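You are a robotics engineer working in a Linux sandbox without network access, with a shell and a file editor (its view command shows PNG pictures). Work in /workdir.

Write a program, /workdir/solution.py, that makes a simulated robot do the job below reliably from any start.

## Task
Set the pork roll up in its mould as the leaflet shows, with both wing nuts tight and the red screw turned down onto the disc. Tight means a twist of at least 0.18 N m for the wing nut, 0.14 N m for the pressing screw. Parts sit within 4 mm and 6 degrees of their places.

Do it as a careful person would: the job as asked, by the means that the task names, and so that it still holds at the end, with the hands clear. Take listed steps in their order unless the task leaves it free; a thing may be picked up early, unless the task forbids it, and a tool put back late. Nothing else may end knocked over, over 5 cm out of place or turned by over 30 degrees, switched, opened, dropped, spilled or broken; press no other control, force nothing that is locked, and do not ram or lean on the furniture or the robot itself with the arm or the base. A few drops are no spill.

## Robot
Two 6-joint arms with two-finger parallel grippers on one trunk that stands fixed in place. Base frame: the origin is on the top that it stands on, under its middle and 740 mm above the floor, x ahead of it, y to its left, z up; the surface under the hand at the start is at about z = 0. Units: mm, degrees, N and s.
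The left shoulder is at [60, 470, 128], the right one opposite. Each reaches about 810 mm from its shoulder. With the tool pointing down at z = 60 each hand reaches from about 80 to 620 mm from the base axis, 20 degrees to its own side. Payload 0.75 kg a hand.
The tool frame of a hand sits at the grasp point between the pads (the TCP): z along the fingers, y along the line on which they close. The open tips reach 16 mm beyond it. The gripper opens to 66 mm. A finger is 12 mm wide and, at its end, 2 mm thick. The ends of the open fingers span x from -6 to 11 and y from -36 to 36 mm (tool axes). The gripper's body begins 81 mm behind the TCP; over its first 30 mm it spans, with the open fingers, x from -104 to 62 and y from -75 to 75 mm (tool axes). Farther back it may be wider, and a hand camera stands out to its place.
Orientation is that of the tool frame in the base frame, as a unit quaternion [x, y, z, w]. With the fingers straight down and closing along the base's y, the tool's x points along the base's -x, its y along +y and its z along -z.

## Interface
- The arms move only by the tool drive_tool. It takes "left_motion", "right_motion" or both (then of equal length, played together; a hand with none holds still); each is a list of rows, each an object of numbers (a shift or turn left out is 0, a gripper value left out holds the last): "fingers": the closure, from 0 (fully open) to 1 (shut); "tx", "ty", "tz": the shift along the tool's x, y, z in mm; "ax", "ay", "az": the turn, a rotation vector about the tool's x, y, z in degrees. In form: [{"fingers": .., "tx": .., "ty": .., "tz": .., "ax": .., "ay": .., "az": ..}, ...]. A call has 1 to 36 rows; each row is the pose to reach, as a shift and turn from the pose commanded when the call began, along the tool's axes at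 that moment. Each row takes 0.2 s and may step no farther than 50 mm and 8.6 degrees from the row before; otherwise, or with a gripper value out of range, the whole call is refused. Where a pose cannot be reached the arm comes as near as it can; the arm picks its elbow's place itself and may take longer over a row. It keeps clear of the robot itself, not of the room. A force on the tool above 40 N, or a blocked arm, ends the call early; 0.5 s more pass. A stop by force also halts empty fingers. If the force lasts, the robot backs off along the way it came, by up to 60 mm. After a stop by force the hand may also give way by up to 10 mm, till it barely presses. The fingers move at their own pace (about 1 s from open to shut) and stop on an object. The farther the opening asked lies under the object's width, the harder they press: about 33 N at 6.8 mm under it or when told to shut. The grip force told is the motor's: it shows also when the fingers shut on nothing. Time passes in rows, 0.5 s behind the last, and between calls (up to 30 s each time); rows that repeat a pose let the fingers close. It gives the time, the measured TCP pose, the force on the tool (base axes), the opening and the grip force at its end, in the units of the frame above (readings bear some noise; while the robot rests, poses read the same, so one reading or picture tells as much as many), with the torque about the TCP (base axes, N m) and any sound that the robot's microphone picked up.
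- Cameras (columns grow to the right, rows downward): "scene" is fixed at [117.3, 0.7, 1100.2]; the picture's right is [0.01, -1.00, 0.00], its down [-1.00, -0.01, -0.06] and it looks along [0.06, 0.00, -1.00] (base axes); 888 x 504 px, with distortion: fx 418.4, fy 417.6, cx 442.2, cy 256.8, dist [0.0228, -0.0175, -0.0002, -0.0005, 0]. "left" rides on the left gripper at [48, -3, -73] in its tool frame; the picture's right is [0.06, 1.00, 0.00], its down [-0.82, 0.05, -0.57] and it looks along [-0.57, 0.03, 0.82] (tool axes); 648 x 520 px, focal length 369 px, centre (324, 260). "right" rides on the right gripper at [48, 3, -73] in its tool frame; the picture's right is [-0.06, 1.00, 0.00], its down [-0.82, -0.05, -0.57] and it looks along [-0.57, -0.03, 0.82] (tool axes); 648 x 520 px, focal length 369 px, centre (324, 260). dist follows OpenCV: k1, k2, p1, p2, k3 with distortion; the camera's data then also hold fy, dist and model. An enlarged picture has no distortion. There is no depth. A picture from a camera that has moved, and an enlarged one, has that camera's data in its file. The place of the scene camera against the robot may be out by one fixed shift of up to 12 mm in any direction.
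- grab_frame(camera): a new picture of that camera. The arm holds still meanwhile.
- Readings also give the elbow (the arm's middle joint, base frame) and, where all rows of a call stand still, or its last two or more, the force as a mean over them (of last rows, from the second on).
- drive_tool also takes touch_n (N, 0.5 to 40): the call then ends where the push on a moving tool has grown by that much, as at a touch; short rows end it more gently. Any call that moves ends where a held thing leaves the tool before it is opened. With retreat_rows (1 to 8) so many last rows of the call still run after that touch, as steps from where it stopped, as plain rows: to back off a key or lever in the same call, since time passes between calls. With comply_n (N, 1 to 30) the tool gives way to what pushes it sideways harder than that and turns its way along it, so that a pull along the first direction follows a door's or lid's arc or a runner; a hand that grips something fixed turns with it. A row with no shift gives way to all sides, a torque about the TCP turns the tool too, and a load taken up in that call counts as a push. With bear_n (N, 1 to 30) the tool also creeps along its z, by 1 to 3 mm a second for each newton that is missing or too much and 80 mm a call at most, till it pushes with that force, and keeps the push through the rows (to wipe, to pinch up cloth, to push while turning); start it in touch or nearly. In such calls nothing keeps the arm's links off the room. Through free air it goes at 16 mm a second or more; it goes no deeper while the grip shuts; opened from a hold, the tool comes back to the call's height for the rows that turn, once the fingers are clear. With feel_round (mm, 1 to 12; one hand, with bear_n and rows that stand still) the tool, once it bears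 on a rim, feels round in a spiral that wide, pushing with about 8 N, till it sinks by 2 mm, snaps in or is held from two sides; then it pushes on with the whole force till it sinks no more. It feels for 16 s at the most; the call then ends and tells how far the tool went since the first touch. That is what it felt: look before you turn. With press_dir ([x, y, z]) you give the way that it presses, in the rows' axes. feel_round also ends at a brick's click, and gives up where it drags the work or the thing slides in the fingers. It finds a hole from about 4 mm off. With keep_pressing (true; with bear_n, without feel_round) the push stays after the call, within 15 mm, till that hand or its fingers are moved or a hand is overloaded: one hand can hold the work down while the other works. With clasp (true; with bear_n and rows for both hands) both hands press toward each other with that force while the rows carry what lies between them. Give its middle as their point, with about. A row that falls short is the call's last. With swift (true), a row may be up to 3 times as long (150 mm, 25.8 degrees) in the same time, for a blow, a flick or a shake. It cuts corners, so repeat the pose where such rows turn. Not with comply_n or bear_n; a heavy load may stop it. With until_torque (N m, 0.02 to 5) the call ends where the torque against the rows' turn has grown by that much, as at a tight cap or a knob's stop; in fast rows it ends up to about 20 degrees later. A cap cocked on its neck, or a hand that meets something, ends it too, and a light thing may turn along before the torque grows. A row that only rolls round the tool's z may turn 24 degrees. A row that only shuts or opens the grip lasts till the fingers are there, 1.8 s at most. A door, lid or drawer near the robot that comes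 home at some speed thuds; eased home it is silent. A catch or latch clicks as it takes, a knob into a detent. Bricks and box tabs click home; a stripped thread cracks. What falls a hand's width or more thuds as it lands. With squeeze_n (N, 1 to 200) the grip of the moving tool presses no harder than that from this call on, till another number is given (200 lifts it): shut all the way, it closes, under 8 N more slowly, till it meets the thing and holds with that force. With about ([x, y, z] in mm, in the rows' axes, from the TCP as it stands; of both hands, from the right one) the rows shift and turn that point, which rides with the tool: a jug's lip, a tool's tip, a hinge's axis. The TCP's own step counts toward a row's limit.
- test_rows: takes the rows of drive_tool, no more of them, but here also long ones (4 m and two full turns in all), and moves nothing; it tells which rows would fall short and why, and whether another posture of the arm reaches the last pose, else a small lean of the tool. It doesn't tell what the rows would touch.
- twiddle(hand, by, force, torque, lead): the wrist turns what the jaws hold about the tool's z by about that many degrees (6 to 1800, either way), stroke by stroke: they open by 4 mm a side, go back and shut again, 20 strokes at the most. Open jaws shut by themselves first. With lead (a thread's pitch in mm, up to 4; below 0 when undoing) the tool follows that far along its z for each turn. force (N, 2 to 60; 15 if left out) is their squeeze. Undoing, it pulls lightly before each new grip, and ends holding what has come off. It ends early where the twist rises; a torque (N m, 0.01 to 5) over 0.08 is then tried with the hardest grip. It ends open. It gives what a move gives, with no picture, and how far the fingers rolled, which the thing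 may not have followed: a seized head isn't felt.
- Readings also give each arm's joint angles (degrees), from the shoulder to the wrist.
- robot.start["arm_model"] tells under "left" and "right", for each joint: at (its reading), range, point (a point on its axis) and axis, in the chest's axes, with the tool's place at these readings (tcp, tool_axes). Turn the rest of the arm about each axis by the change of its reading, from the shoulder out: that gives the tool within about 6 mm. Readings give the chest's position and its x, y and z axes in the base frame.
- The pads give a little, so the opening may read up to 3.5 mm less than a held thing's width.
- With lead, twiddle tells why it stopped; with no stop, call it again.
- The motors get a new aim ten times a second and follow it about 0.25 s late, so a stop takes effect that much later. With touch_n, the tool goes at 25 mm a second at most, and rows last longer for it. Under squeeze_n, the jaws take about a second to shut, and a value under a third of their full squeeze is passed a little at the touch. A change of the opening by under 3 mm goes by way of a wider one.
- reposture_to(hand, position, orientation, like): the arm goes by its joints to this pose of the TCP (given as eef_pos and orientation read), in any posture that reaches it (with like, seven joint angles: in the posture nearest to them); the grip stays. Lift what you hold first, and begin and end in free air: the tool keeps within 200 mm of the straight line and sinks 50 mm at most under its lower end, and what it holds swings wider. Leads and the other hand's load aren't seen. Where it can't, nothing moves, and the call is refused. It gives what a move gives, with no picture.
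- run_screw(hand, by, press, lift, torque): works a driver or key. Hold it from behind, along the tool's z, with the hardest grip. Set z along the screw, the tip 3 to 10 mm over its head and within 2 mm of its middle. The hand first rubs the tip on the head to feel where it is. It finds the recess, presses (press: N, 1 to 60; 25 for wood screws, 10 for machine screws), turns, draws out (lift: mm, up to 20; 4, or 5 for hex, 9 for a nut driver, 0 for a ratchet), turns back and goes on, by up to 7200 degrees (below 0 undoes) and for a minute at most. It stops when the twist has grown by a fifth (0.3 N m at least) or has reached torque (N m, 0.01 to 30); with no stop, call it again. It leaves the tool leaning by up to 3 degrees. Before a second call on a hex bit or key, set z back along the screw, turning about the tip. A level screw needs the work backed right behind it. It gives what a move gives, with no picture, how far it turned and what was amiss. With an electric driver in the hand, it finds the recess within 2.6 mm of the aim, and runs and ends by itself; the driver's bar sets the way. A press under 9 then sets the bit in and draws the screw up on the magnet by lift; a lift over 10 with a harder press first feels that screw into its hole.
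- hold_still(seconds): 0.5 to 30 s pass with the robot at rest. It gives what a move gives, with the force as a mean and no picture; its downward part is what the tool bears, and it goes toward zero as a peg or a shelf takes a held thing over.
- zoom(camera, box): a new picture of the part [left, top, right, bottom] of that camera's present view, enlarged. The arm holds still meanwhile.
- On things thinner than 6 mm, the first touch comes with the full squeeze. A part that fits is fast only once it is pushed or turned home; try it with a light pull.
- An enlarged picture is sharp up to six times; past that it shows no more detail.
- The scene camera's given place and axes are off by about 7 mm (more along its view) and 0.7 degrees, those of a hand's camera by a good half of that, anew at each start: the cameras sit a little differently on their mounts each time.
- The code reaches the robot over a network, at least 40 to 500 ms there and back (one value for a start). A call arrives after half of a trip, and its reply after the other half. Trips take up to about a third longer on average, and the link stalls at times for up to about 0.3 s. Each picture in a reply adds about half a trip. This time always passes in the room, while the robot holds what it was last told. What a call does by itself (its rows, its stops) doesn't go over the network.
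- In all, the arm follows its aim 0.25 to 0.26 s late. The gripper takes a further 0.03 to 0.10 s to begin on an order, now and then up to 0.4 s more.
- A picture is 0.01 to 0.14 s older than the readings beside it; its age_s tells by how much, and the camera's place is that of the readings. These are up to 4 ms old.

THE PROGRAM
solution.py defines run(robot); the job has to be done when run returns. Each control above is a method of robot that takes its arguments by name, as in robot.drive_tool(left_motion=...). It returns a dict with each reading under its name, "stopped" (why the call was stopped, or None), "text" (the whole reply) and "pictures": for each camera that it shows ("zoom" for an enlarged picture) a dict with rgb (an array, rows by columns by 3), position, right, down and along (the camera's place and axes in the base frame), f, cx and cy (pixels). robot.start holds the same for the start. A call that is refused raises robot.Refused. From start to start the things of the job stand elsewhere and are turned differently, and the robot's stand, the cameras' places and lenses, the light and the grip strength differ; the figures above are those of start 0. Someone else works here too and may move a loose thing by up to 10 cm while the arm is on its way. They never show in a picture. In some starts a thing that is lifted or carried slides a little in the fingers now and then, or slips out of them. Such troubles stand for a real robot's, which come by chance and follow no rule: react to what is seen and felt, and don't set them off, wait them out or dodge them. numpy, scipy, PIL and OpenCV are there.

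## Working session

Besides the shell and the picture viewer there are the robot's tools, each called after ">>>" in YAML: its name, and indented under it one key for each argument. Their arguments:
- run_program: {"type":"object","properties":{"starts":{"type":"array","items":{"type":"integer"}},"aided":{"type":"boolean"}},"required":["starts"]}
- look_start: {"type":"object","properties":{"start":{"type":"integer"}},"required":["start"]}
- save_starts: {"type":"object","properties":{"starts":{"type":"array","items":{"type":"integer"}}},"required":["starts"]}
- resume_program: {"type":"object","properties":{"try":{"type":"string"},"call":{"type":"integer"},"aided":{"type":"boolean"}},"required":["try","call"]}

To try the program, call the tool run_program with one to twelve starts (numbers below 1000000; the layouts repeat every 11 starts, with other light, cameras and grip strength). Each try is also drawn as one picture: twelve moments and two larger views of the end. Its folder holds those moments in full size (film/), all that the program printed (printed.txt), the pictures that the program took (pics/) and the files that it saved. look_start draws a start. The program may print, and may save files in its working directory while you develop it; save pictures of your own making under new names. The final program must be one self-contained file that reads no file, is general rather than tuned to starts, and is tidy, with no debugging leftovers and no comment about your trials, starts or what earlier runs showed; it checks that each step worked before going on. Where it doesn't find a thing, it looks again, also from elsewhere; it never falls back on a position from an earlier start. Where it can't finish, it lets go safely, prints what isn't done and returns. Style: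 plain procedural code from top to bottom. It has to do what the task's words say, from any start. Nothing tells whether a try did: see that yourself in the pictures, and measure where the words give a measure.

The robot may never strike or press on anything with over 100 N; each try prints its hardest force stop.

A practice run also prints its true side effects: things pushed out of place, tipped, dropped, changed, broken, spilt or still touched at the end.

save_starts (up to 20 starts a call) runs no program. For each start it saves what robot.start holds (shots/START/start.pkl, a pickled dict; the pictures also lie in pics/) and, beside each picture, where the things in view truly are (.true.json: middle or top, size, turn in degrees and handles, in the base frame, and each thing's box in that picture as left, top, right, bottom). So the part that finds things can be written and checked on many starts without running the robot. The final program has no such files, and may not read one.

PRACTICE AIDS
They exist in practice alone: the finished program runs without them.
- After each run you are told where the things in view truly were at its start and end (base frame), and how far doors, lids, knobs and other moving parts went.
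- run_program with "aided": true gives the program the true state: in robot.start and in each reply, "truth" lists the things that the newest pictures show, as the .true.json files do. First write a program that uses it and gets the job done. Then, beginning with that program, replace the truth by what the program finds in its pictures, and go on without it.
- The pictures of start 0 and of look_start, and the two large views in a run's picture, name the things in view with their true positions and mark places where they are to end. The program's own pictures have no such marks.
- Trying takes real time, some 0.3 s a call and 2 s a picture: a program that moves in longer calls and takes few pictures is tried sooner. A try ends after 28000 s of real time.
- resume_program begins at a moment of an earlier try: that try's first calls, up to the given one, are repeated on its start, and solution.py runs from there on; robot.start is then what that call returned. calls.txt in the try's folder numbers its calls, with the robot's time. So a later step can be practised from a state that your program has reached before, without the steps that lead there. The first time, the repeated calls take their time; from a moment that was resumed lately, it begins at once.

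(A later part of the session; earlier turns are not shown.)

```bash
cd /workdir; echo; grep -E 'twist|STOP' runs/023_start5/log.txt | sed 's/the commanded pose.*//' | cut -c1-110 | head -50; for s in 3 4 5 6; do grep -c twist runs/023_start$s/log.txt; done; echo; grep -E 'rolled|ready|thread|STOP' runs/023_start4/log.txt | cut -c1-185 | sed -n 1,24p
```

```text
[261] STOP drive_tool stopped in row 23 (right hand): the torque grew by the amount asked; 
[266] twist 0.075 [0.13, 0.06, 0.05, 0.06] lag 1.8 109.2 38.2
[271] twist 0.095 [0.15, 0.04, 0.1, 0.09] lag 2.0 111.0 38.2
[276] twist 0.118 [0.16, 0.13, 0.08, 0.1] lag 2.1 112.9 38.2
[281] twist 0.160 [0.19, 0.15, 0.15, 0.15] lag 2.4 114.6 38.2
[286] twist 0.168 [0.2, 0.16, 0.18, 0.13] lag 2.5 116.5 38.2
[291] twist 0.207 [0.22, 0.24, 0.2, 0.17] lag 2.6 118.4 38.2
[296] twist 0.190 [0.25, 0.23, 0.14, 0.14] lag 2.9 120.1 38.2
[301] twist 0.253 [0.3, 0.24, 0.23, 0.24] lag 2.7 122.3 38.2
[306] twist 0.268 [0.34, 0.26, 0.26, 0.21] lag 2.9 124.1 38.2
[311] twist 0.300 [0.37, 0.3, 0.25, 0.28] lag 2.9 126.1 38.2
[437] STOP drive_tool stopped in row 25 (left hand): the torque grew by the amount asked; 
[442] twist 0.057 [0.06, 0.05, 0.04, 0.08] lag -2.1 -123.6 38.2
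[447] twist 0.142 [0.18, 0.15, 0.14, 0.1] lag -2.1 -125.6 38.2
[452] twist 0.158 [0.2, 0.16, 0.15, 0.12] lag -2.4 -127.3 38.2
[457] twist 0.193 [0.26, 0.22, 0.15, 0.14] lag -2.3 -129.4 38.2
[462] twist 0.217 [0.27, 0.21, 0.24, 0.15] lag -2.3 -131.4 38.2
[467] twist 0.222 [0.3, 0.19, 0.2, 0.2] lag -2.6 -133.1 38.2
[472] twist 0.250 [0.33, 0.25, 0.24, 0.18] lag -2.5 -135.2 38.2
[477] twist 0.260 [0.32, 0.27, 0.25, 0.2] lag -2.8 -136.9 38.2
[482] twist 0.273 [0.36, 0.28, 0.25, 0.2] lag -2.9 -138.8 38.2
[487] twist 0.263 [0.33, 0.28, 0.21, 0.23] lag -3.0 -140.7 38.2
[492] twist 0.325 [0.36, 0.34, 0.3, 0.3] lag -3.2 -142.5 38.2
[613] STOP drive_tool stopped in row 4 (left hand): the torque grew by the amount asked; 
[618] twist 0.048 [0.04, 0.02, 0.05, 0.08] lag -1.9 -1.4 13.9
[623] twist 0.220 [0.26, 0.23, 0.19, 0.2] lag -3.2 -2.1 13.9
[628] twist 0.255 [0.27, 0.25, 0.22, 0.28] lag -3.0 -4.3 13.9
14
218
24
7

[174] thread nut view 174 share 0.90 94 moved [ 0.09 -0.2  -1.77  0.   -0.   -2.67] at [ 239.45 -114.24  163.23] tilt 0.00
[178] ready right pos [ 239.98 -113.43  191.41] off [0.82 0.73 0.39] [0.15 0.11 0.37] F [2.6 3.4 1.4] T [-0.13  0.1   0.  ] open 57.9 0.1 q6 -103.1
[180] rolled 270 right pos [ 238.98 -113.84  190.01] off [-0.19  0.32 -1.02] [  -0.02    0.21 -160.64] F [-0.4  0.4 -0.3] T [-0.2   0.19  0.02] open 38.1 21.1 q6 96.2
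[183] thread nut view 183 share 0.93 88 moved [ 0.04  0.04 -0.08  0.    0.   -0.47] at [ 239.44 -114.19  162.46] tilt 0.00
[183] ready right pos [ 239.48 -113.64  190.22] off [ 0.28  0.38 -0.04] [ 0.26 -0.05  0.  ] F [1.1 3.4 1.2] T [-0.13  0.02  0.01] open 58.0 0.0 q6 -83.7
[185] rolled 250 right pos [ 239.47 -114.44  189.71] off [ 0.27 -0.43 -0.55] [   0.      0.22 -161.  ] F [ 0.4 -0.5 -0.5] T [-0.06 -0.03  0.05] open 38.0 20.6 q6 115.2
[188] thread nut view 188 share 0.85 88 moved [ 0.    0.25 -0.03  0.    0.   -0.35] at [ 239.31 -113.99  161.74] tilt 0.00
[188] ready right pos [ 239.19 -113.65  190.32] off [0.06 0.08 0.78] [ 0.19 -0.18  0.05] F [-0.4 -0.3 -1. ] T [-0.03  0.04  0.01] open 58.2 0.0 q6 -64.2
[190] rolled 230 right pos [ 239.57 -114.66  189.81] off [ 0.44 -0.92  0.27] [  -0.14    0.27 -160.76] F [-0.3 -1.6  0. ] T [ 0.12 -0.09  0.07] open 38.1 20.4 q6 135.0
[193] thread nut view 193 share 0.88 88 moved [ 0.01 -0.14 -0.23  0.   -0.   -0.05] at [ 239.35 -114.12  160.82] tilt 0.00
[195] ready right pos [ 238.9  -113.44  188.  ] off [-0.38  0.39 -0.62] [-0.04  0.12  0.22] F [-2.  -4.4 -1.6] T [ 0.11 -0.11  0.01] open 58.1 0.0 q6 -44.4
[197] rolled 210 right pos [ 239.21 -115.41  187.27] off [-0.06 -1.58 -1.35] [  -0.73   -0.7  -160.1 ] F [-1.1 -3.6  3.5] T [0.03 0.03 0.  ] open 38.3 20.9 q6 155.0
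[200] thread nut view 200 share 0.89 89 moved [-0.03 -0.1   0.15 -0.    0.   -0.43] at [ 239.31 -114.22  160.27] tilt 0.00
[205] ready right pos [ 238.81 -113.22  188.51] off [-0.53  0.7   0.44] [-0.38 -0.15 -0.06] F [-1.6 -1.9  0.7] T [-0.16 -0.01  0.  ] open 58.1 0.1 q6 -24.9
[207] rolled 190 right pos [ 239.21 -115.32  187.48] off [-0.13 -1.4  -0.59] [  -0.51   -0.58 -170.14] F [-2.  -3.7  4.2] T [0.02 0.02 0.06] open 38.1 21.1 q6 164.8
[210] thread nut view 210 share 0.89 88 moved [-0.14  0.12 -0.05  0.   -0.   -0.25] at [ 239.2  -114.07  159.56] tilt 0.00
[210] ready right pos [ 239.89 -113.44  187.6 ] off [0.61 0.33 0.25] [-0.37 -0.21  0.67] F [-0.3 -2.3  0.5] T [-0.06  0.05 -0.02] open 58.4 0.1 q6 -14.3
[212] rolled 180 right pos [ 239.41 -114.83  186.39] off [ 0.13 -1.05 -0.97] [  0.69   0.42 179.36] F [-0.2 -1.6  6.6] T [-0.18  0.08  0.04] open 38.2 21.2 q6 164.5
[215] thread nut view 215 share 0.90 89 moved [ 0.13  0.11  0.02  0.   -0.   -0.24] at [ 239.35 -113.99  158.95] tilt 0.00
[217] ready right pos [ 238.99 -113.82  185.89] off [-0.44 -0.11 -0.86] [-0.07  0.16 -0.06] F [4.6 6.6 2.3] T [-0.14  0.01  0.01] open 58.0 0.1 q6 -15.6
[219] rolled 180 right pos [ 239.39 -114.02  184.99] off [-0.04 -0.31 -1.76] [  0.1   -0.01 179.46] F [ 3.6  4.5 -0.5] T [-0.12  0.06  0.04] open 38.1 21.4 q6 164.0
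[222] thread nut view 222 share 0.90 88 moved [-0.07 -0.18 -0.14 -0.   -0.   -0.75] at [ 239.24 -114.15  158.19] tilt 0.00
[224] ready right pos [ 238.69 -114.    185.9 ] off [-0.63 -0.14 -0.09] [-0.    0.07 -0.39] F [-0.2 -1.8 -3. ] T [ 0.14 -0.06 -0.03] open 58.3 0.0 q6 -15.6
[226] rolled 180 right pos [ 239.47 -114.11  185.39] off [ 0.15 -0.25 -0.59] [  0.03   0.4  179.36] F [2.3 5.7 0.3] T [-0.18  0.08  0.04] open 38.2 21.0 q6 164.1
```

```bash
cd /workdir; f() { sed 's/the commanded pose.*//; s/ T \[.*\] open/ open/' | cut -c1-170; }; echo S4; grep -v truth runs/023_start4/log.txt | sed -n '/SAVED nut56/,$p' | grep -v -E 'way|twist' | f | sed -n '5,22p'; echo S3; sed -n '/plan screw/,$p' runs/023_start3/log.txt | grep -v way | f; echo S6; tail -14 runs/023_start6/log.txt | f
```

```text
S4
[1467] shut right pos [ 339.73 -202.62   18.61] off [-0.64  0.09 -0.11] [-0.06  0.07  0.27] F [-1.7 -1.2  4.4] open 16.9 20.7 q6 -58.5
[1468] in hand (kept 0.29) nut view 1468 share 0.88 73 moved [ 0.07  0.72  0.4   0.12 -0.62 -0.09] at [ 339.72 -203.13   -0.45] tilt 0.63
[1470] in hand (kept 0.88) nut view 1470 share 0.88 73 moved [ 0.09  0.03 -0.09 -0.07  0.12 -0.  ] at [ 339.27 -203.92   22.32] tilt 0.50
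[1472] in hand (kept 0.95) nut view 1472 share 0.93 72 moved [-0.16  0.01  0.28 -0.08 -0.1  -0.02] at [236.22  -1.18 171.23] tilt 1.30
[1472] base check 0.52 133 [ 2.29 -1.7   0.72]
[1476] settled 0.2 right pos [238.06  -2.64 189.23] off [0.18 0.05 1.18] [0.04 0.13 0.11] F [-1.7 -3.7 -2.4] open 16.9 21.3 q6 -158.8
[1477] lowered right pos [237.56  -1.78 184.45] off [-0.32  0.91  0.39] [ 0.32  0.36 -0.14] F [ 3.4 12.1  5.9] open 16.9 20.6 q6 -159.0
[1479] turned 325 [239.15  -2.04 165.73] right pos [238.79  -2.96 184.78]  F [ 1.7  3.6 -0.3] open 16.9 20.0 q6 165.9
[1480] pulled right pos [238.68  -3.41 190.87] off [-0.11 -0.45  6.09] [-0.01 -0.   -0.  ] F [ -3.3 -10.2  -4.3] open 16.9 21.6 q6 165.9
[1483] in hand (kept 0.99) nut view 1483 share 0.99 72 moved [-0.15 -0.01  0.29 -0.07 -0.04 -0.03] at [238.04  -2.47 173.32] tilt 0.56
[1483] base check 0.80 133 [ 3.05 -1.76  0.46]
[1484] settled 0.1 right pos [237.74  -2.56 189.32] off [-0.14  0.13  1.26] [-0.24 -0.1  -0.76] F [ -3.3 -10.5  -3.7] open 16.9 21.5 q6 -159.6
[1485] lowered right pos [237.36  -1.92 184.66] off [-0.52  0.78  0.61] [0.39 0.51 0.12] F [ 4.6 11.9  6.7] open 16.9 20.6 q6 -158.9
[1487] turned 325 [238.96  -1.36 165.73] right pos [238.67  -2.31 184.77]  F [2.5 6.2 3.6] open 16.9 21.1 q6 165.8
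[1489] pulled right pos [238.9   -2.27 184.78] off [0.22 0.03 0.01] [0.03 0.23 8.23] F [-0.8 -0.2 -0.7] open 16.9 20.8 q6 174.0
[1494] thread nut view 1494 share 0.94 82 moved [-0.76 -4.2  -1.22 -0.    0.   23.82] at [242.21  -4.34 163.78] tilt 0.00
S3
[488] plan screw right 48 lean 27 None
[492] measure screw view 492 share 1.00 57 moved [-2.67  1.32 -0.09  0.   -0.    1.14] at [ 364.7  -355.23    7.91] tilt 0.00
[495] measure screw view 495 share 0.86 73 moved [-0.07 -0.2  -0.06 -0.   -0.   -0.07] at [ 364.9  -355.18    7.85] tilt 0.00
[499] shut right pos [ 367.93 -361.19   79.75] off [-0.98  0.22  0.38] [ 0.03 -0.07 -0.13] F [-0.3 -1.2  4. ] open 13.9 33.2 q6 -127.9
[500] in hand (kept 0.09) screw view 500 share 0.81 72 moved [-0.55  1.    0.33  0.05 -0.47 -0.06] at [ 363.51 -354.75    7.84] tilt 0.48
[502] in hand (kept 0.99) screw view 502 share 0.97 72 moved [ 0.14 -0.04 -0.46  0.08  0.42 -0.1 ] at [ 362.55 -356.29   55.74] tilt 0.24
[504] in hand (kept 0.85) screw view 504 share 0.85 74 moved [ 0.28 -0.08 -0.7   0.13  0.72  0.19] at [237.94  39.41 174.64] tilt 0.96
[504] base check 0.16 19 [-0.23  0.33  0.1 ]
[507] settled 0.4 right pos [242.59  36.59 232.11] off [0.39 0.11 0.13] [ 0.12 -0.04  0.3 ] F [4.4 8.5 1.4] open 13.9 33.0 q6 -69.7
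[508] lowered right pos [242.7   37.26 228.53] off [0.49 0.78 1.55] [ 0.49 -0.33  0.15] F [3.3 4.2 0.8] open 13.9 33.0 q6 -70.4
[509] turned 140 [240.98  42.11 156.76] right pos [233.02  40.74 228.65]  F [ -0.8 -11.7  -1.2] open 13.9 33.2 q6 80.5
[510] pulled right pos [231.46  43.34 230.67] off [-1.55  2.6   2.02] [-0.76 -0.09 -0.17] F [-0.6 -9.6 -4.9] open 13.9 33.2 q6 80.5
[512] SOUND heard thud
[518] thread screw view 518 share 0.15 78 moved [ -7.39  14.47  -3.91  -0.    -0.   -75.1 ] at [230.51  56.29 151.09] tilt 0.00
[518] truth []
[524] thread screw view 524 share 0.11 96 moved [ -9.3  -11.85  -7.47  -0.    -0.    79.5 ] at [226.75  30.17 147.53] tilt 0.00
[524] truth []
S6
[308] base check 0.13 31 [-0.22 -0.14  0.  ]
[313] settled 0.7 left pos [234.03 101.07 192.48] off [-0.32  0.59  0.48] [-0.23 -0.02  0.19] F [-2.7  7.2 -3.3] open 16.9 33.2 q6 168.7
[314] lowered left pos [235.    99.82 188.64] off [ 0.66 -0.66  0.64] [-0.17  0.22 -0.03] F [ 1.1 -2.3 10.5] open 16.9 32.7 q6 168.8
[316] turned 335 [234.17  99.25 165.63] left pos [234.06  99.61 188.63]  F [-4.   6.   3.4] open 16.9 33.0 q6 -165.8
[317] pulled left pos [233.95 100.1  192.54] off [-0.11  0.49  3.91] [-0.   -0.26  0.06] F [ 1.9 -1.7 -3.5] open 16.9 33.2 q6 -165.8
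[320] in hand (kept 0.85) nut view 320 share 0.89 74 moved [-0.08  0.03  0.15 -0.02 -0.59  0.13] at [233.55 100.27 175.49] tilt 0.40
[320] base check 0.11 28 [ 0.03 -0.3  -0.  ]
[326] settled 0.7 left pos [232.53 100.24 191.67] off [ 0.59 -0.24 -0.33] [-0.1   0.28  0.  ] F [-0.9  3.  -1.2] open 16.9 33.2 q6 169.2
[327] lowered left pos [233.18  98.47 188.55] off [ 1.24 -2.01  0.55] [ 0.01  0.78 -0.21] F [-0.3  0.   7.5] open 16.9 33.2 q6 169.3
[329] turned 335 [233.54  98.8  165.57] left pos [233.32  99.26 188.57]  F [-3.3  6.2  1.4] open 16.9 33.3 q6 -165.6
[331] pulled left pos [233.42  99.19 188.61] off [ 0.11 -0.07  0.04] [0.23 0.17 9.7 ] F [-1.4  4.1  1. ] open 16.9 33.0 q6 -175.1
[334] SOUND heard thud
[336] thread nut view 336 share 0.20 91 moved [ 8.53 -2.95 -6.42  0.   -0.   26.03] at [235.04  91.44 158.58] tilt 0.00
[336] truth []
```

```bash
cd /workdir; f() { sed 's/the commanded pose.*//; s/ T \[.*\] open/ open/' | cut -c1-150; }; grep -E 'twist|STOP|thread|truth' runs/023_start4/log.txt | sed -n '/STOP/,$p' | f | head -34; for s in 3 6; do echo S$s; grep -E 'twist' runs/023_start$s/log.txt | f | head -8; done
```

```text
[238] STOP drive_tool stopped in row 25 (right hand): the torque grew by the amount asked; 
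[243] twist 0.077 [0.11, 0.08, 0.04, 0.08] lag 1.7 119.7 38.4
[248] twist 0.113 [0.15, 0.14, 0.07, 0.09] lag 2.0 121.4 38.4
[253] twist 0.163 [0.2, 0.15, 0.16, 0.14] lag 2.1 123.3 38.4
[258] twist 0.183 [0.23, 0.17, 0.19, 0.14] lag 2.1 125.3 38.4
[263] twist 0.182 [0.21, 0.21, 0.19, 0.12] lag 2.1 127.3 38.4
[268] twist 0.208 [0.25, 0.2, 0.21, 0.17] lag 2.3 129.1 38.4
[273] twist 0.212 [0.25, 0.21, 0.19, 0.2] lag 2.3 131.1 38.4
[278] twist 0.220 [0.23, 0.23, 0.22, 0.2] lag 2.5 132.9 38.3
[283] twist 0.222 [0.28, 0.25, 0.18, 0.18] lag 2.2 135.2 38.3
[288] twist 0.193 [0.21, 0.23, 0.16, 0.17] lag 2.4 137.0 38.3
[293] twist 0.178 [0.22, 0.19, 0.16, 0.14] lag 2.0 139.4 38.3
[298] twist 0.175 [0.21, 0.19, 0.17, 0.13] lag 2.1 141.3 37.8
[301] thread nut view 301 share 0.88 75 moved [ 0.07 -0.17  0.19  0.    0.   10.13] at [ 239.46 -114.15  156.55] tilt 0.00
[301] truth [(157.0, 18.0, 0)]
[304] STOP drive_tool stopped in row 3 (right hand): the torque grew by the amount asked; 
[309] twist 0.077 [0.08, 0.11, 0.06, 0.06] lag 2.1 -46.5 38.3
[314] twist 0.215 [0.23, 0.24, 0.2, 0.19] lag 2.9 -45.3 38.3
[319] twist 0.220 [0.25, 0.23, 0.21, 0.19] lag 2.7 -43.1 38.1
[324] twist 0.230 [0.27, 0.26, 0.19, 0.2] lag 3.0 -41.4 38.1
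[329] twist 0.230 [0.29, 0.23, 0.2, 0.2] lag 2.8 -39.2 38.1
[334] twist 0.203 [0.2, 0.21, 0.2, 0.2] lag 2.7 -37.1 38.1
[339] twist 0.178 [0.21, 0.18, 0.19, 0.13] lag 2.5 -34.9 38.0
[344] twist 0.068 [0.09, 0.08, 0.04, 0.06] lag 1.9 -32.3 37.3
[349] twist 0.160 [0.19, 0.14, 0.16, 0.15] lag 2.3 -30.7 37.2
[354] twist 0.143 [0.16, 0.14, 0.13, 0.14] lag 2.3 -28.7 36.9
[359] twist 0.123 [0.16, 0.13, 0.13, 0.07] lag 1.9 -26.3 36.7
[364] twist 0.103 [0.16, 0.13, 0.07, 0.05] lag 2.0 -24.4 36.2
[367] thread nut view 367 share 0.88 74 moved [-0.21 -0.21  0.3   0.    0.   21.27] at [ 239.23 -114.34  156.76] tilt 0.00
[367] truth [(157.0, 15.0, 0)]
[371] STOP drive_tool stopped in row 3 (right hand): the torque grew by the amount asked; 
[376] twist 0.030 [0.04, 0.05, 0.02, 0.01] lag 2.2 -42.8 38.2
[381] twist 0.230 [0.27, 0.26, 0.21, 0.18] lag 3.3 -41.9 38.2
[386] twist 0.227 [0.24, 0.25, 0.21, 0.21] lag 3.4 -40.0 38.2
S3
[288] twist 0.040 [0.06, 0.03, 0.05, 0.02] lag 2.0 96.7 37.6
[293] twist 0.148 [0.17, 0.17, 0.12, 0.13] lag 2.4 98.3 37.6
[298] twist 0.175 [0.21, 0.18, 0.16, 0.15] lag 2.4 100.3 37.6
[303] twist 0.208 [0.25, 0.2, 0.22, 0.16] lag 2.5 102.2 37.6
[308] twist 0.255 [0.3, 0.28, 0.21, 0.23] lag 2.9 103.8 37.6
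[313] twist 0.285 [0.33, 0.28, 0.27, 0.26] lag 2.9 105.8 37.6
[318] twist 0.307 [0.35, 0.32, 0.29, 0.27] lag 3.1 107.6 37.6
[454] twist 0.100 [0.12, 0.11, 0.08, 0.09] lag -2.0 -106.9 38.1
S6
[232] twist 0.117 [0.16, 0.07, 0.09, 0.15] lag 1.8 120.2 38.0
[237] twist 0.160 [0.22, 0.16, 0.14, 0.12] lag 2.0 122.0 38.0
[242] twist 0.163 [0.19, 0.16, 0.16, 0.14] lag 2.3 123.7 38.0
[247] twist 0.180 [0.23, 0.16, 0.17, 0.16] lag 2.4 125.6 38.0
[252] twist 0.185 [0.29, 0.16, 0.15, 0.14] lag 2.5 127.5 38.0
[257] twist 0.253 [0.3, 0.26, 0.23, 0.22] lag 2.9 129.1 38.0
[262] twist 0.292 [0.35, 0.29, 0.27, 0.26] lag 2.8 131.2 38.0
```

```bash
cd /workdir; for r in 020_start2 020_start4 023_start5; do sed -n '/plan screw/,$p' runs/$r/log.txt | grep -E 'lowered|turned|pulled|thread' | head -5 | sed 's/ T \[.*\] open/ open/' | cut -c1-150; done; grep -h -A1 'thread screw' runs/023_start5/log.txt | grep truth | cut -d' ' -f3- | tr '\n' ' '; grep -h 'lowered' runs/02[03]*/log.txt | awk '{print $2,$3,$0}' | wc -l
```

```text
[437] lowered right pos [241.52  35.13 227.24] off [-0.   -1.01  2.98] [ 0.19 -0.55 -0.19] F [6.2 8.3 6.1] open 14.0 33.0 q6 -71.7
[438] turned 140 [237.57  42.62 156.16] right pos [230.16  42.12 225.34]  F [  0.2 -10.7   0.4] open 14.0 33.1 q6 81.4
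[439] pulled right pos [230.21  42.32 225.57] off [0.05 0.2  0.23] [0.85 0.23 0.06] F [ -2.  -15.6 -11.3] open 14.0 33.0 q6 80.9
[446] thread screw view 446 share 1.00 69 moved [ 0.25  1.35  0.86 -0.01  0.   -0.29] at [237.35  42.25 155.86] tilt 0.01
[452] thread screw view 452 share 1.00 86 moved [ 0.12 -0.09  0.1   0.    0.    0.02] at [237.46  42.16 155.96] tilt 0.00
[425] lowered right pos [238.36 -57.86 229.19] off [-1.45 -0.51  1.95] [ 0.04  0.15 -0.5 ] F [2.9 6.  6.2] open 14.4 21.2 q6 -162.6
[427] turned 330 [237.49 -58.65 153.76] right pos [237.54 -57.56 226.  ]  F [-4.9 -8.1  0.4] open 14.4 20.7 q6 167.3
[428] pulled right pos [237.54 -57.48 226.24] off [0.   0.07 0.24] [ 0.13 -1.33 -0.17] F [ -2.3  -8.9 -15.5] open 14.4 20.8 q6 167.1
[433] thread screw view 433 share 1.00 77 moved [-1.09  2.07 -0.81 -0.01 -0.    0.6 ] at [236.61 -59.03 154.19] tilt 0.01
[444] thread screw view 444 share 1.00 77 moved [ 0.18  0.09 -0.78 -0.    0.    0.36] at [236.56 -58.84 152.41] tilt 0.00
[515] lowered right pos [234.24  38.16 227.93] off [-1.64 -0.94  3.01] [ 0.4  -0.29 -0.44] F [4.1 7.1 1.6] open 14.2 32.9 q6 -69.4
[516] turned 140 [234.05  42.29 156.42] right pos [228.02  40.77 226.26]  F [ -0.5 -13.1  -4.7] open 14.2 33.2 q6 83.8
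[517] pulled right pos [227.94  40.78 226.27] off [-0.08  0.01  0.02] [-0.02 -0.01 -0.11] F [ 0.2 -7.3 -7.6] open 14.2 32.6 q6 83.8
[525] thread screw view 525 share 1.00 68 moved [ 1.81 -1.88  0.9  -0.    0.   -0.62] at [233.65  40.44 155.9 ] tilt 0.00
[536] thread screw view 536 share 1.00 87 moved [ 0.    0.01  0.24  0.    0.   -0.04] at [233.65  40.45 156.14] tilt 0.00
[(156.0, -5.0, 0)] [(156.0, -5.0, 0)] [(154.0, 156.0, 0)] [(153.0, -44.0, 0)] [(151.0, 127.0, 0)] [(150.0, -53.0, 0)] [(148.0, 128.0, 0)] [(147.0, -51.0, 0)] [(145.0, 125.0, 0)] [(144.0, -54.0, 0)] [(142.0, 127.0, 0)] [(142.0, 108.0, 0)] 88
```

```bash
cd /workdir; ls; wc -l src/* dev/*; cat src/a_head.py src/b_shapes.py src/b2_parts.py
```

```text
dev
pics
runs
shots
solution.py
src
start0
v
       72 src/a_head.py
       52 src/b2_parts.py
       48 src/b_shapes.py
      135 src/c_fit.py
      275 src/d_arm.py
      150 src/e_look.py
      125 src/e_mfind.py
       95 src/f_handle.py
      160 src/g_take.py
       94 src/h_turn.py
        8 dev/D.pkl
        0 dev/__pycache__
       65 dev/dv.py
       26 dev/ex1.py
       30 dev/kin0.py
       41 dev/lib0.py
    45782 dev/obs.pkl
    45780 dev/obs2.pkl
       12 dev/sheet.py
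       37 dev/t1.py
        8 dev/t10.py
        7 dev/t11.py
        4 dev/t12.py
       11 dev/t13.py
       17 dev/t14.py
       24 dev/t15.py
       18 dev/t16.py
       13 dev/t17.py
       36 dev/t18.py
       12 dev/t19.py
       16 dev/t2.py
       14 dev/t20.py
       20 dev/t3.py
       32 dev/t4.py
       21 dev/t5.py
       15 dev/t6.py
       57 dev/t7.py
       20 dev/t8.py
       43 dev/t9.py
       61 dev/vis0.py
       22 dev/whole.py
    93458 total
"""Sets a pork roll up in its mould: tube, roll, disc, crossbar, wing nuts, pressing screw.

Units are mm and degrees. Poses are 4x4 matrices in the frame of the table; a part's own
frame has its origin in the middle of its foot, z up and x along its length.
"""
from functools import cache
from types import SimpleNamespace

import cv2
import numpy as np
from numpy.linalg import inv, norm
from scipy.optimize import least_squares
from scipy.sparse.csgraph import dijkstra
from scipy.spatial import ConvexHull
from scipy.spatial.transform import Rotation

HANDS = ("left", "right")
OTHER = {"left": "right", "right": "left"}
SIDE = {"left": 1, "right": -1}


# ---------------------------------------------------------------- poses

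def frame(position=(0, 0, 0), axes=np.eye(3)):
    pose = np.eye(4)
    pose[:3, :3], pose[:3, 3] = axes, position
    return pose


def shift(x=0, y=0, z=0):
    return frame((x, y, z))


def spin(axis, degrees):
    c, s = np.cos(np.radians(degrees)), np.sin(np.radians(degrees))
    i, j = {"x": (1, 2), "y": (2, 0), "z": (0, 1)}[axis]
    pose = np.eye(4)
    pose[i, i], pose[i, j], pose[j, i], pose[j, j] = c, -s, s, c
    return pose


def from_six(six):
    """The pose for a shift and a rotation vector."""
    return frame(six[:3], cv2.Rodrigues(np.radians(np.array(six[3:6], float)))[0])


def to_six(pose):
    return np.r_[pose[:3, 3], Rotation.from_matrix(pose[:3, :3]).as_rotvec(degrees=True)]


def carried(pose, points):
    return np.asarray(points, float) @ pose[:3, :3].T + pose[:3, 3]


def heading(vector):
    return np.degrees(np.arctan2(vector[1], vector[0]))


def wrapped(degrees, period=360):
    return (degrees + period / 2) % period - period / 2


def tilt(pose):
    """The angle between a pose's z and the vertical."""
    return np.degrees(np.arccos(np.clip(pose[2, 2], -1, 1)))


def downward(position, yaw=0, lean=0):
    """A tool pose with the fingers down and the camera looking toward yaw."""
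    return shift(*position) @ spin("z", yaw) @ spin("y", 180 + lean)


# ---------------------------------------------------------------- shapes

def solid(corners, tint=None, outline=True):
    """A convex body. Its tint weighs red, green and blue so that it stands out from its ground."""
    hull = ConvexHull(corners)
    return SimpleNamespace(corners=hull.points[hull.vertices], tint=tint, outline=outline,
                           low=hull.min_bound, high=hull.max_bound, planes=np.unique(hull.equations.round(5), axis=0))


def turned(profile, x=0, sides=40):
    """The corners of a round body from its (radius, height) pairs."""
    angles = np.arange(sides) * 2 * np.pi / sides
    return [(x + r * np.cos(a), r * np.sin(a), z) for r, z in profile for a in angles]


def box(half_x, half_y, low, high):
    return [(x, y, z) for x in (-half_x, half_x) for y in (-half_y, half_y) for z in (low, high)]


def rounded_box(half, radius):
    angles = np.radians([0, 30, 60, 90])
    ball = np.array([(np.cos(a) * np.cos(b), np.sin(a) * np.cos(b), np.sin(b)) for a in angles for b in angles])
    corner = np.array(half) - radius + radius * ball
    return np.vstack([corner * signs for signs in box(1, 1, -1, 1)])


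def circle(radius, z, x=0, count=36):
    """Points on a sharp edge, each with the edge's direction."""
    a = (np.arange(count) + 0.5) * 2 * np.pi / count
    return np.c_[x + radius * np.cos(a), radius * np.sin(a), 0 * a + z, -np.sin(a), np.cos(a), 0 * a]


def line(start, end, count):
    start, way = np.array(start, float), np.subtract(end, start)
    return np.c_[start + np.outer((np.arange(count) + 0.5) / count, way), np.tile(way / norm(way), (count, 1))]


def rectangle(half_x, half_y, z, spacing=4):
    corners = [(half_x, -half_y, z), (half_x, half_y, z), (-half_x, half_y, z), (-half_x, -half_y, z)]
    return np.vstack([line(corners[i - 1], corners[i], int(2 * (half_x, half_y)[i % 2] / spacing)) for i in range(4)])


def shape(solids, edges=(), tinted=()):
    """A thing's bodies and sharp edges. Tinted edges run anticlockwise round a face that is not blue."""
    rows = [np.c_[e, np.tile(tint, (len(e), 1))] for group, tint in ((edges, (0, 0, 0)), (tinted, NOT_BLUE)) for e in group]
    return SimpleNamespace(solids=solids, edges=np.vstack([np.zeros((0, 9)), *rows]))


BRASS, RED, GREEN, NOT_BLUE = (0.6, 0.2, -1), (1, -1, 0), (0, 0.6, -1), (1.4, 0, -1.4)
POST_X, PLATE_TOP, SHOULDER, STUD_TOP = 56, 14, 147, 166
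TUBE_LENGTH, ROLL_LENGTH, DISC_HEIGHT, BAR_HEIGHT, SCREW_FOOT = 110, 100, 26.7, 10, 8
ROUND = ("tube", "roll", "disc")


def wing(side):
    rim = [(7, 2.6), (18.2, 9.1), (19, 10.3), (19.3, 22), (18.2, 23.3), (13.2, 24.1), (12.1, 23.4), (7, 11.6)]
    return [(side * x, y, z) for x, z in rim for y in (-1.8, 1.8)]


SHAPES = {
    "base": shape(
        [solid(box(85, 55, 3, 12.7), outline=False), solid(turned([(36, 12), (36, 20)]), outline=False)]
        + [solid(turned([(7.4, 14), (7.4, 146.6)], x)) for x in (-POST_X, POST_X)]
        + [solid(turned([(3.9, 147), (3.9, 165), (3, 166)], x), outline=False) for x in (-POST_X, POST_X)],
        [circle(32.2, 21.5), circle(36, 21.5)]
        + [circle(r, z, x, 20) for x in (-POST_X, POST_X) for r, z in ((7.4, 146.65), (3, STUD_TOP))],
        [rectangle(85, 55, 12.7)]),
    "tube": shape([solid(turned([(29.5, 0), (29.5, TUBE_LENGTH)]))], [circle(28.25, TUBE_LENGTH, 0, 60), circle(29.5, TUBE_LENGTH, 0, 60)]),
    "roll": shape([solid(turned([(21, 0), (25, 4), (25, 96), (21, ROLL_LENGTH)]), GREEN)], [circle(21, ROLL_LENGTH)]),
    "disc": shape([solid(turned([(25.7, 0), (25.7, 4.5)]), outline=False), solid(turned([(9, 4.5), (9, 25.7), (8.1, DISC_HEIGHT)]))],
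                  [circle(8.1, DISC_HEIGHT, 0, 20)], [circle(25.7, 4.5, 0, 120)]),
    "crossbar": shape([solid(box(72, 14, 0, BAR_HEIGHT), outline=False)],
                      [rectangle(71.95, 13.85, BAR_HEIGHT, 3), circle(6.75, BAR_HEIGHT, 0, 24),
                       circle(5, BAR_HEIGHT, -POST_X, 20), circle(5, BAR_HEIGHT, POST_X, 20)]),
    "nut": shape([solid(turned([(8.5, 0), (9, 0.5), (9, 11.9), (8.5, 12.4)]), BRASS), solid(wing(1), BRASS), solid(wing(-1), BRASS)],
                 [circle(4.4, 12.4, 0, 20)]),
    "screw": shape([solid(turned([(6, 0), (6, 57)]), outline=False), solid(rounded_box((28.85, 7.25, 8.75), 4.5) + (0, 0, 63.3), RED)]),
    "block": shape([solid(turned([(50, 0), (50, 36)], sides=12))]),
}
TUBE_WALL = [solid(carried(spin("z", angle) @ shift(28.4), box(0.6, 7.7, 0, TUBE_LENGTH))) for angle in range(0, 360, 30)]


def finger_edges(opening):
    """The fingers' edges that a hand's own camera sees, in the tool frame."""
    edges = []
    for side in (1, -1):
        far, near, root, back, flank = [(x, side * (opening / 2 + y), z) for x, y, z in (
            (-1.55, 0.08, 16.3), (8.37, 0.08, 16.3), (-22.1, 5.85, -40), (8.37, 1.97, 16.3), (13.65, 13.6, -10))]
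        edges += [line(far, root, 40), line(far, near, 8)[1:-1], line(back, flank, 25)[1:]]
    return shape([], edges)


def finger_screens(opening, tool):
    """The bodies of the fingers, each with its place, as they block the view."""
    blade = [(x, y, 16.5) for x in (-1.6, 8.4) for y in (0, 2.1)] + [(x, y, -30) for x in (-18.5, 17.8) for y in (4.8, 23)]
    heel = [(x, y, z) for x, z in ((-19, -30), (18, -30), (30, -43), (32, -70), (-30, -70)) for y in (6, 27)]
    return [(solid(np.multiply(corners, (1, side, 1))), tool @ shift(y=side * opening / 2))
            for side in (1, -1) for corners in (blade, heel)]

wc: dev/__pycache__: Is a directory
```

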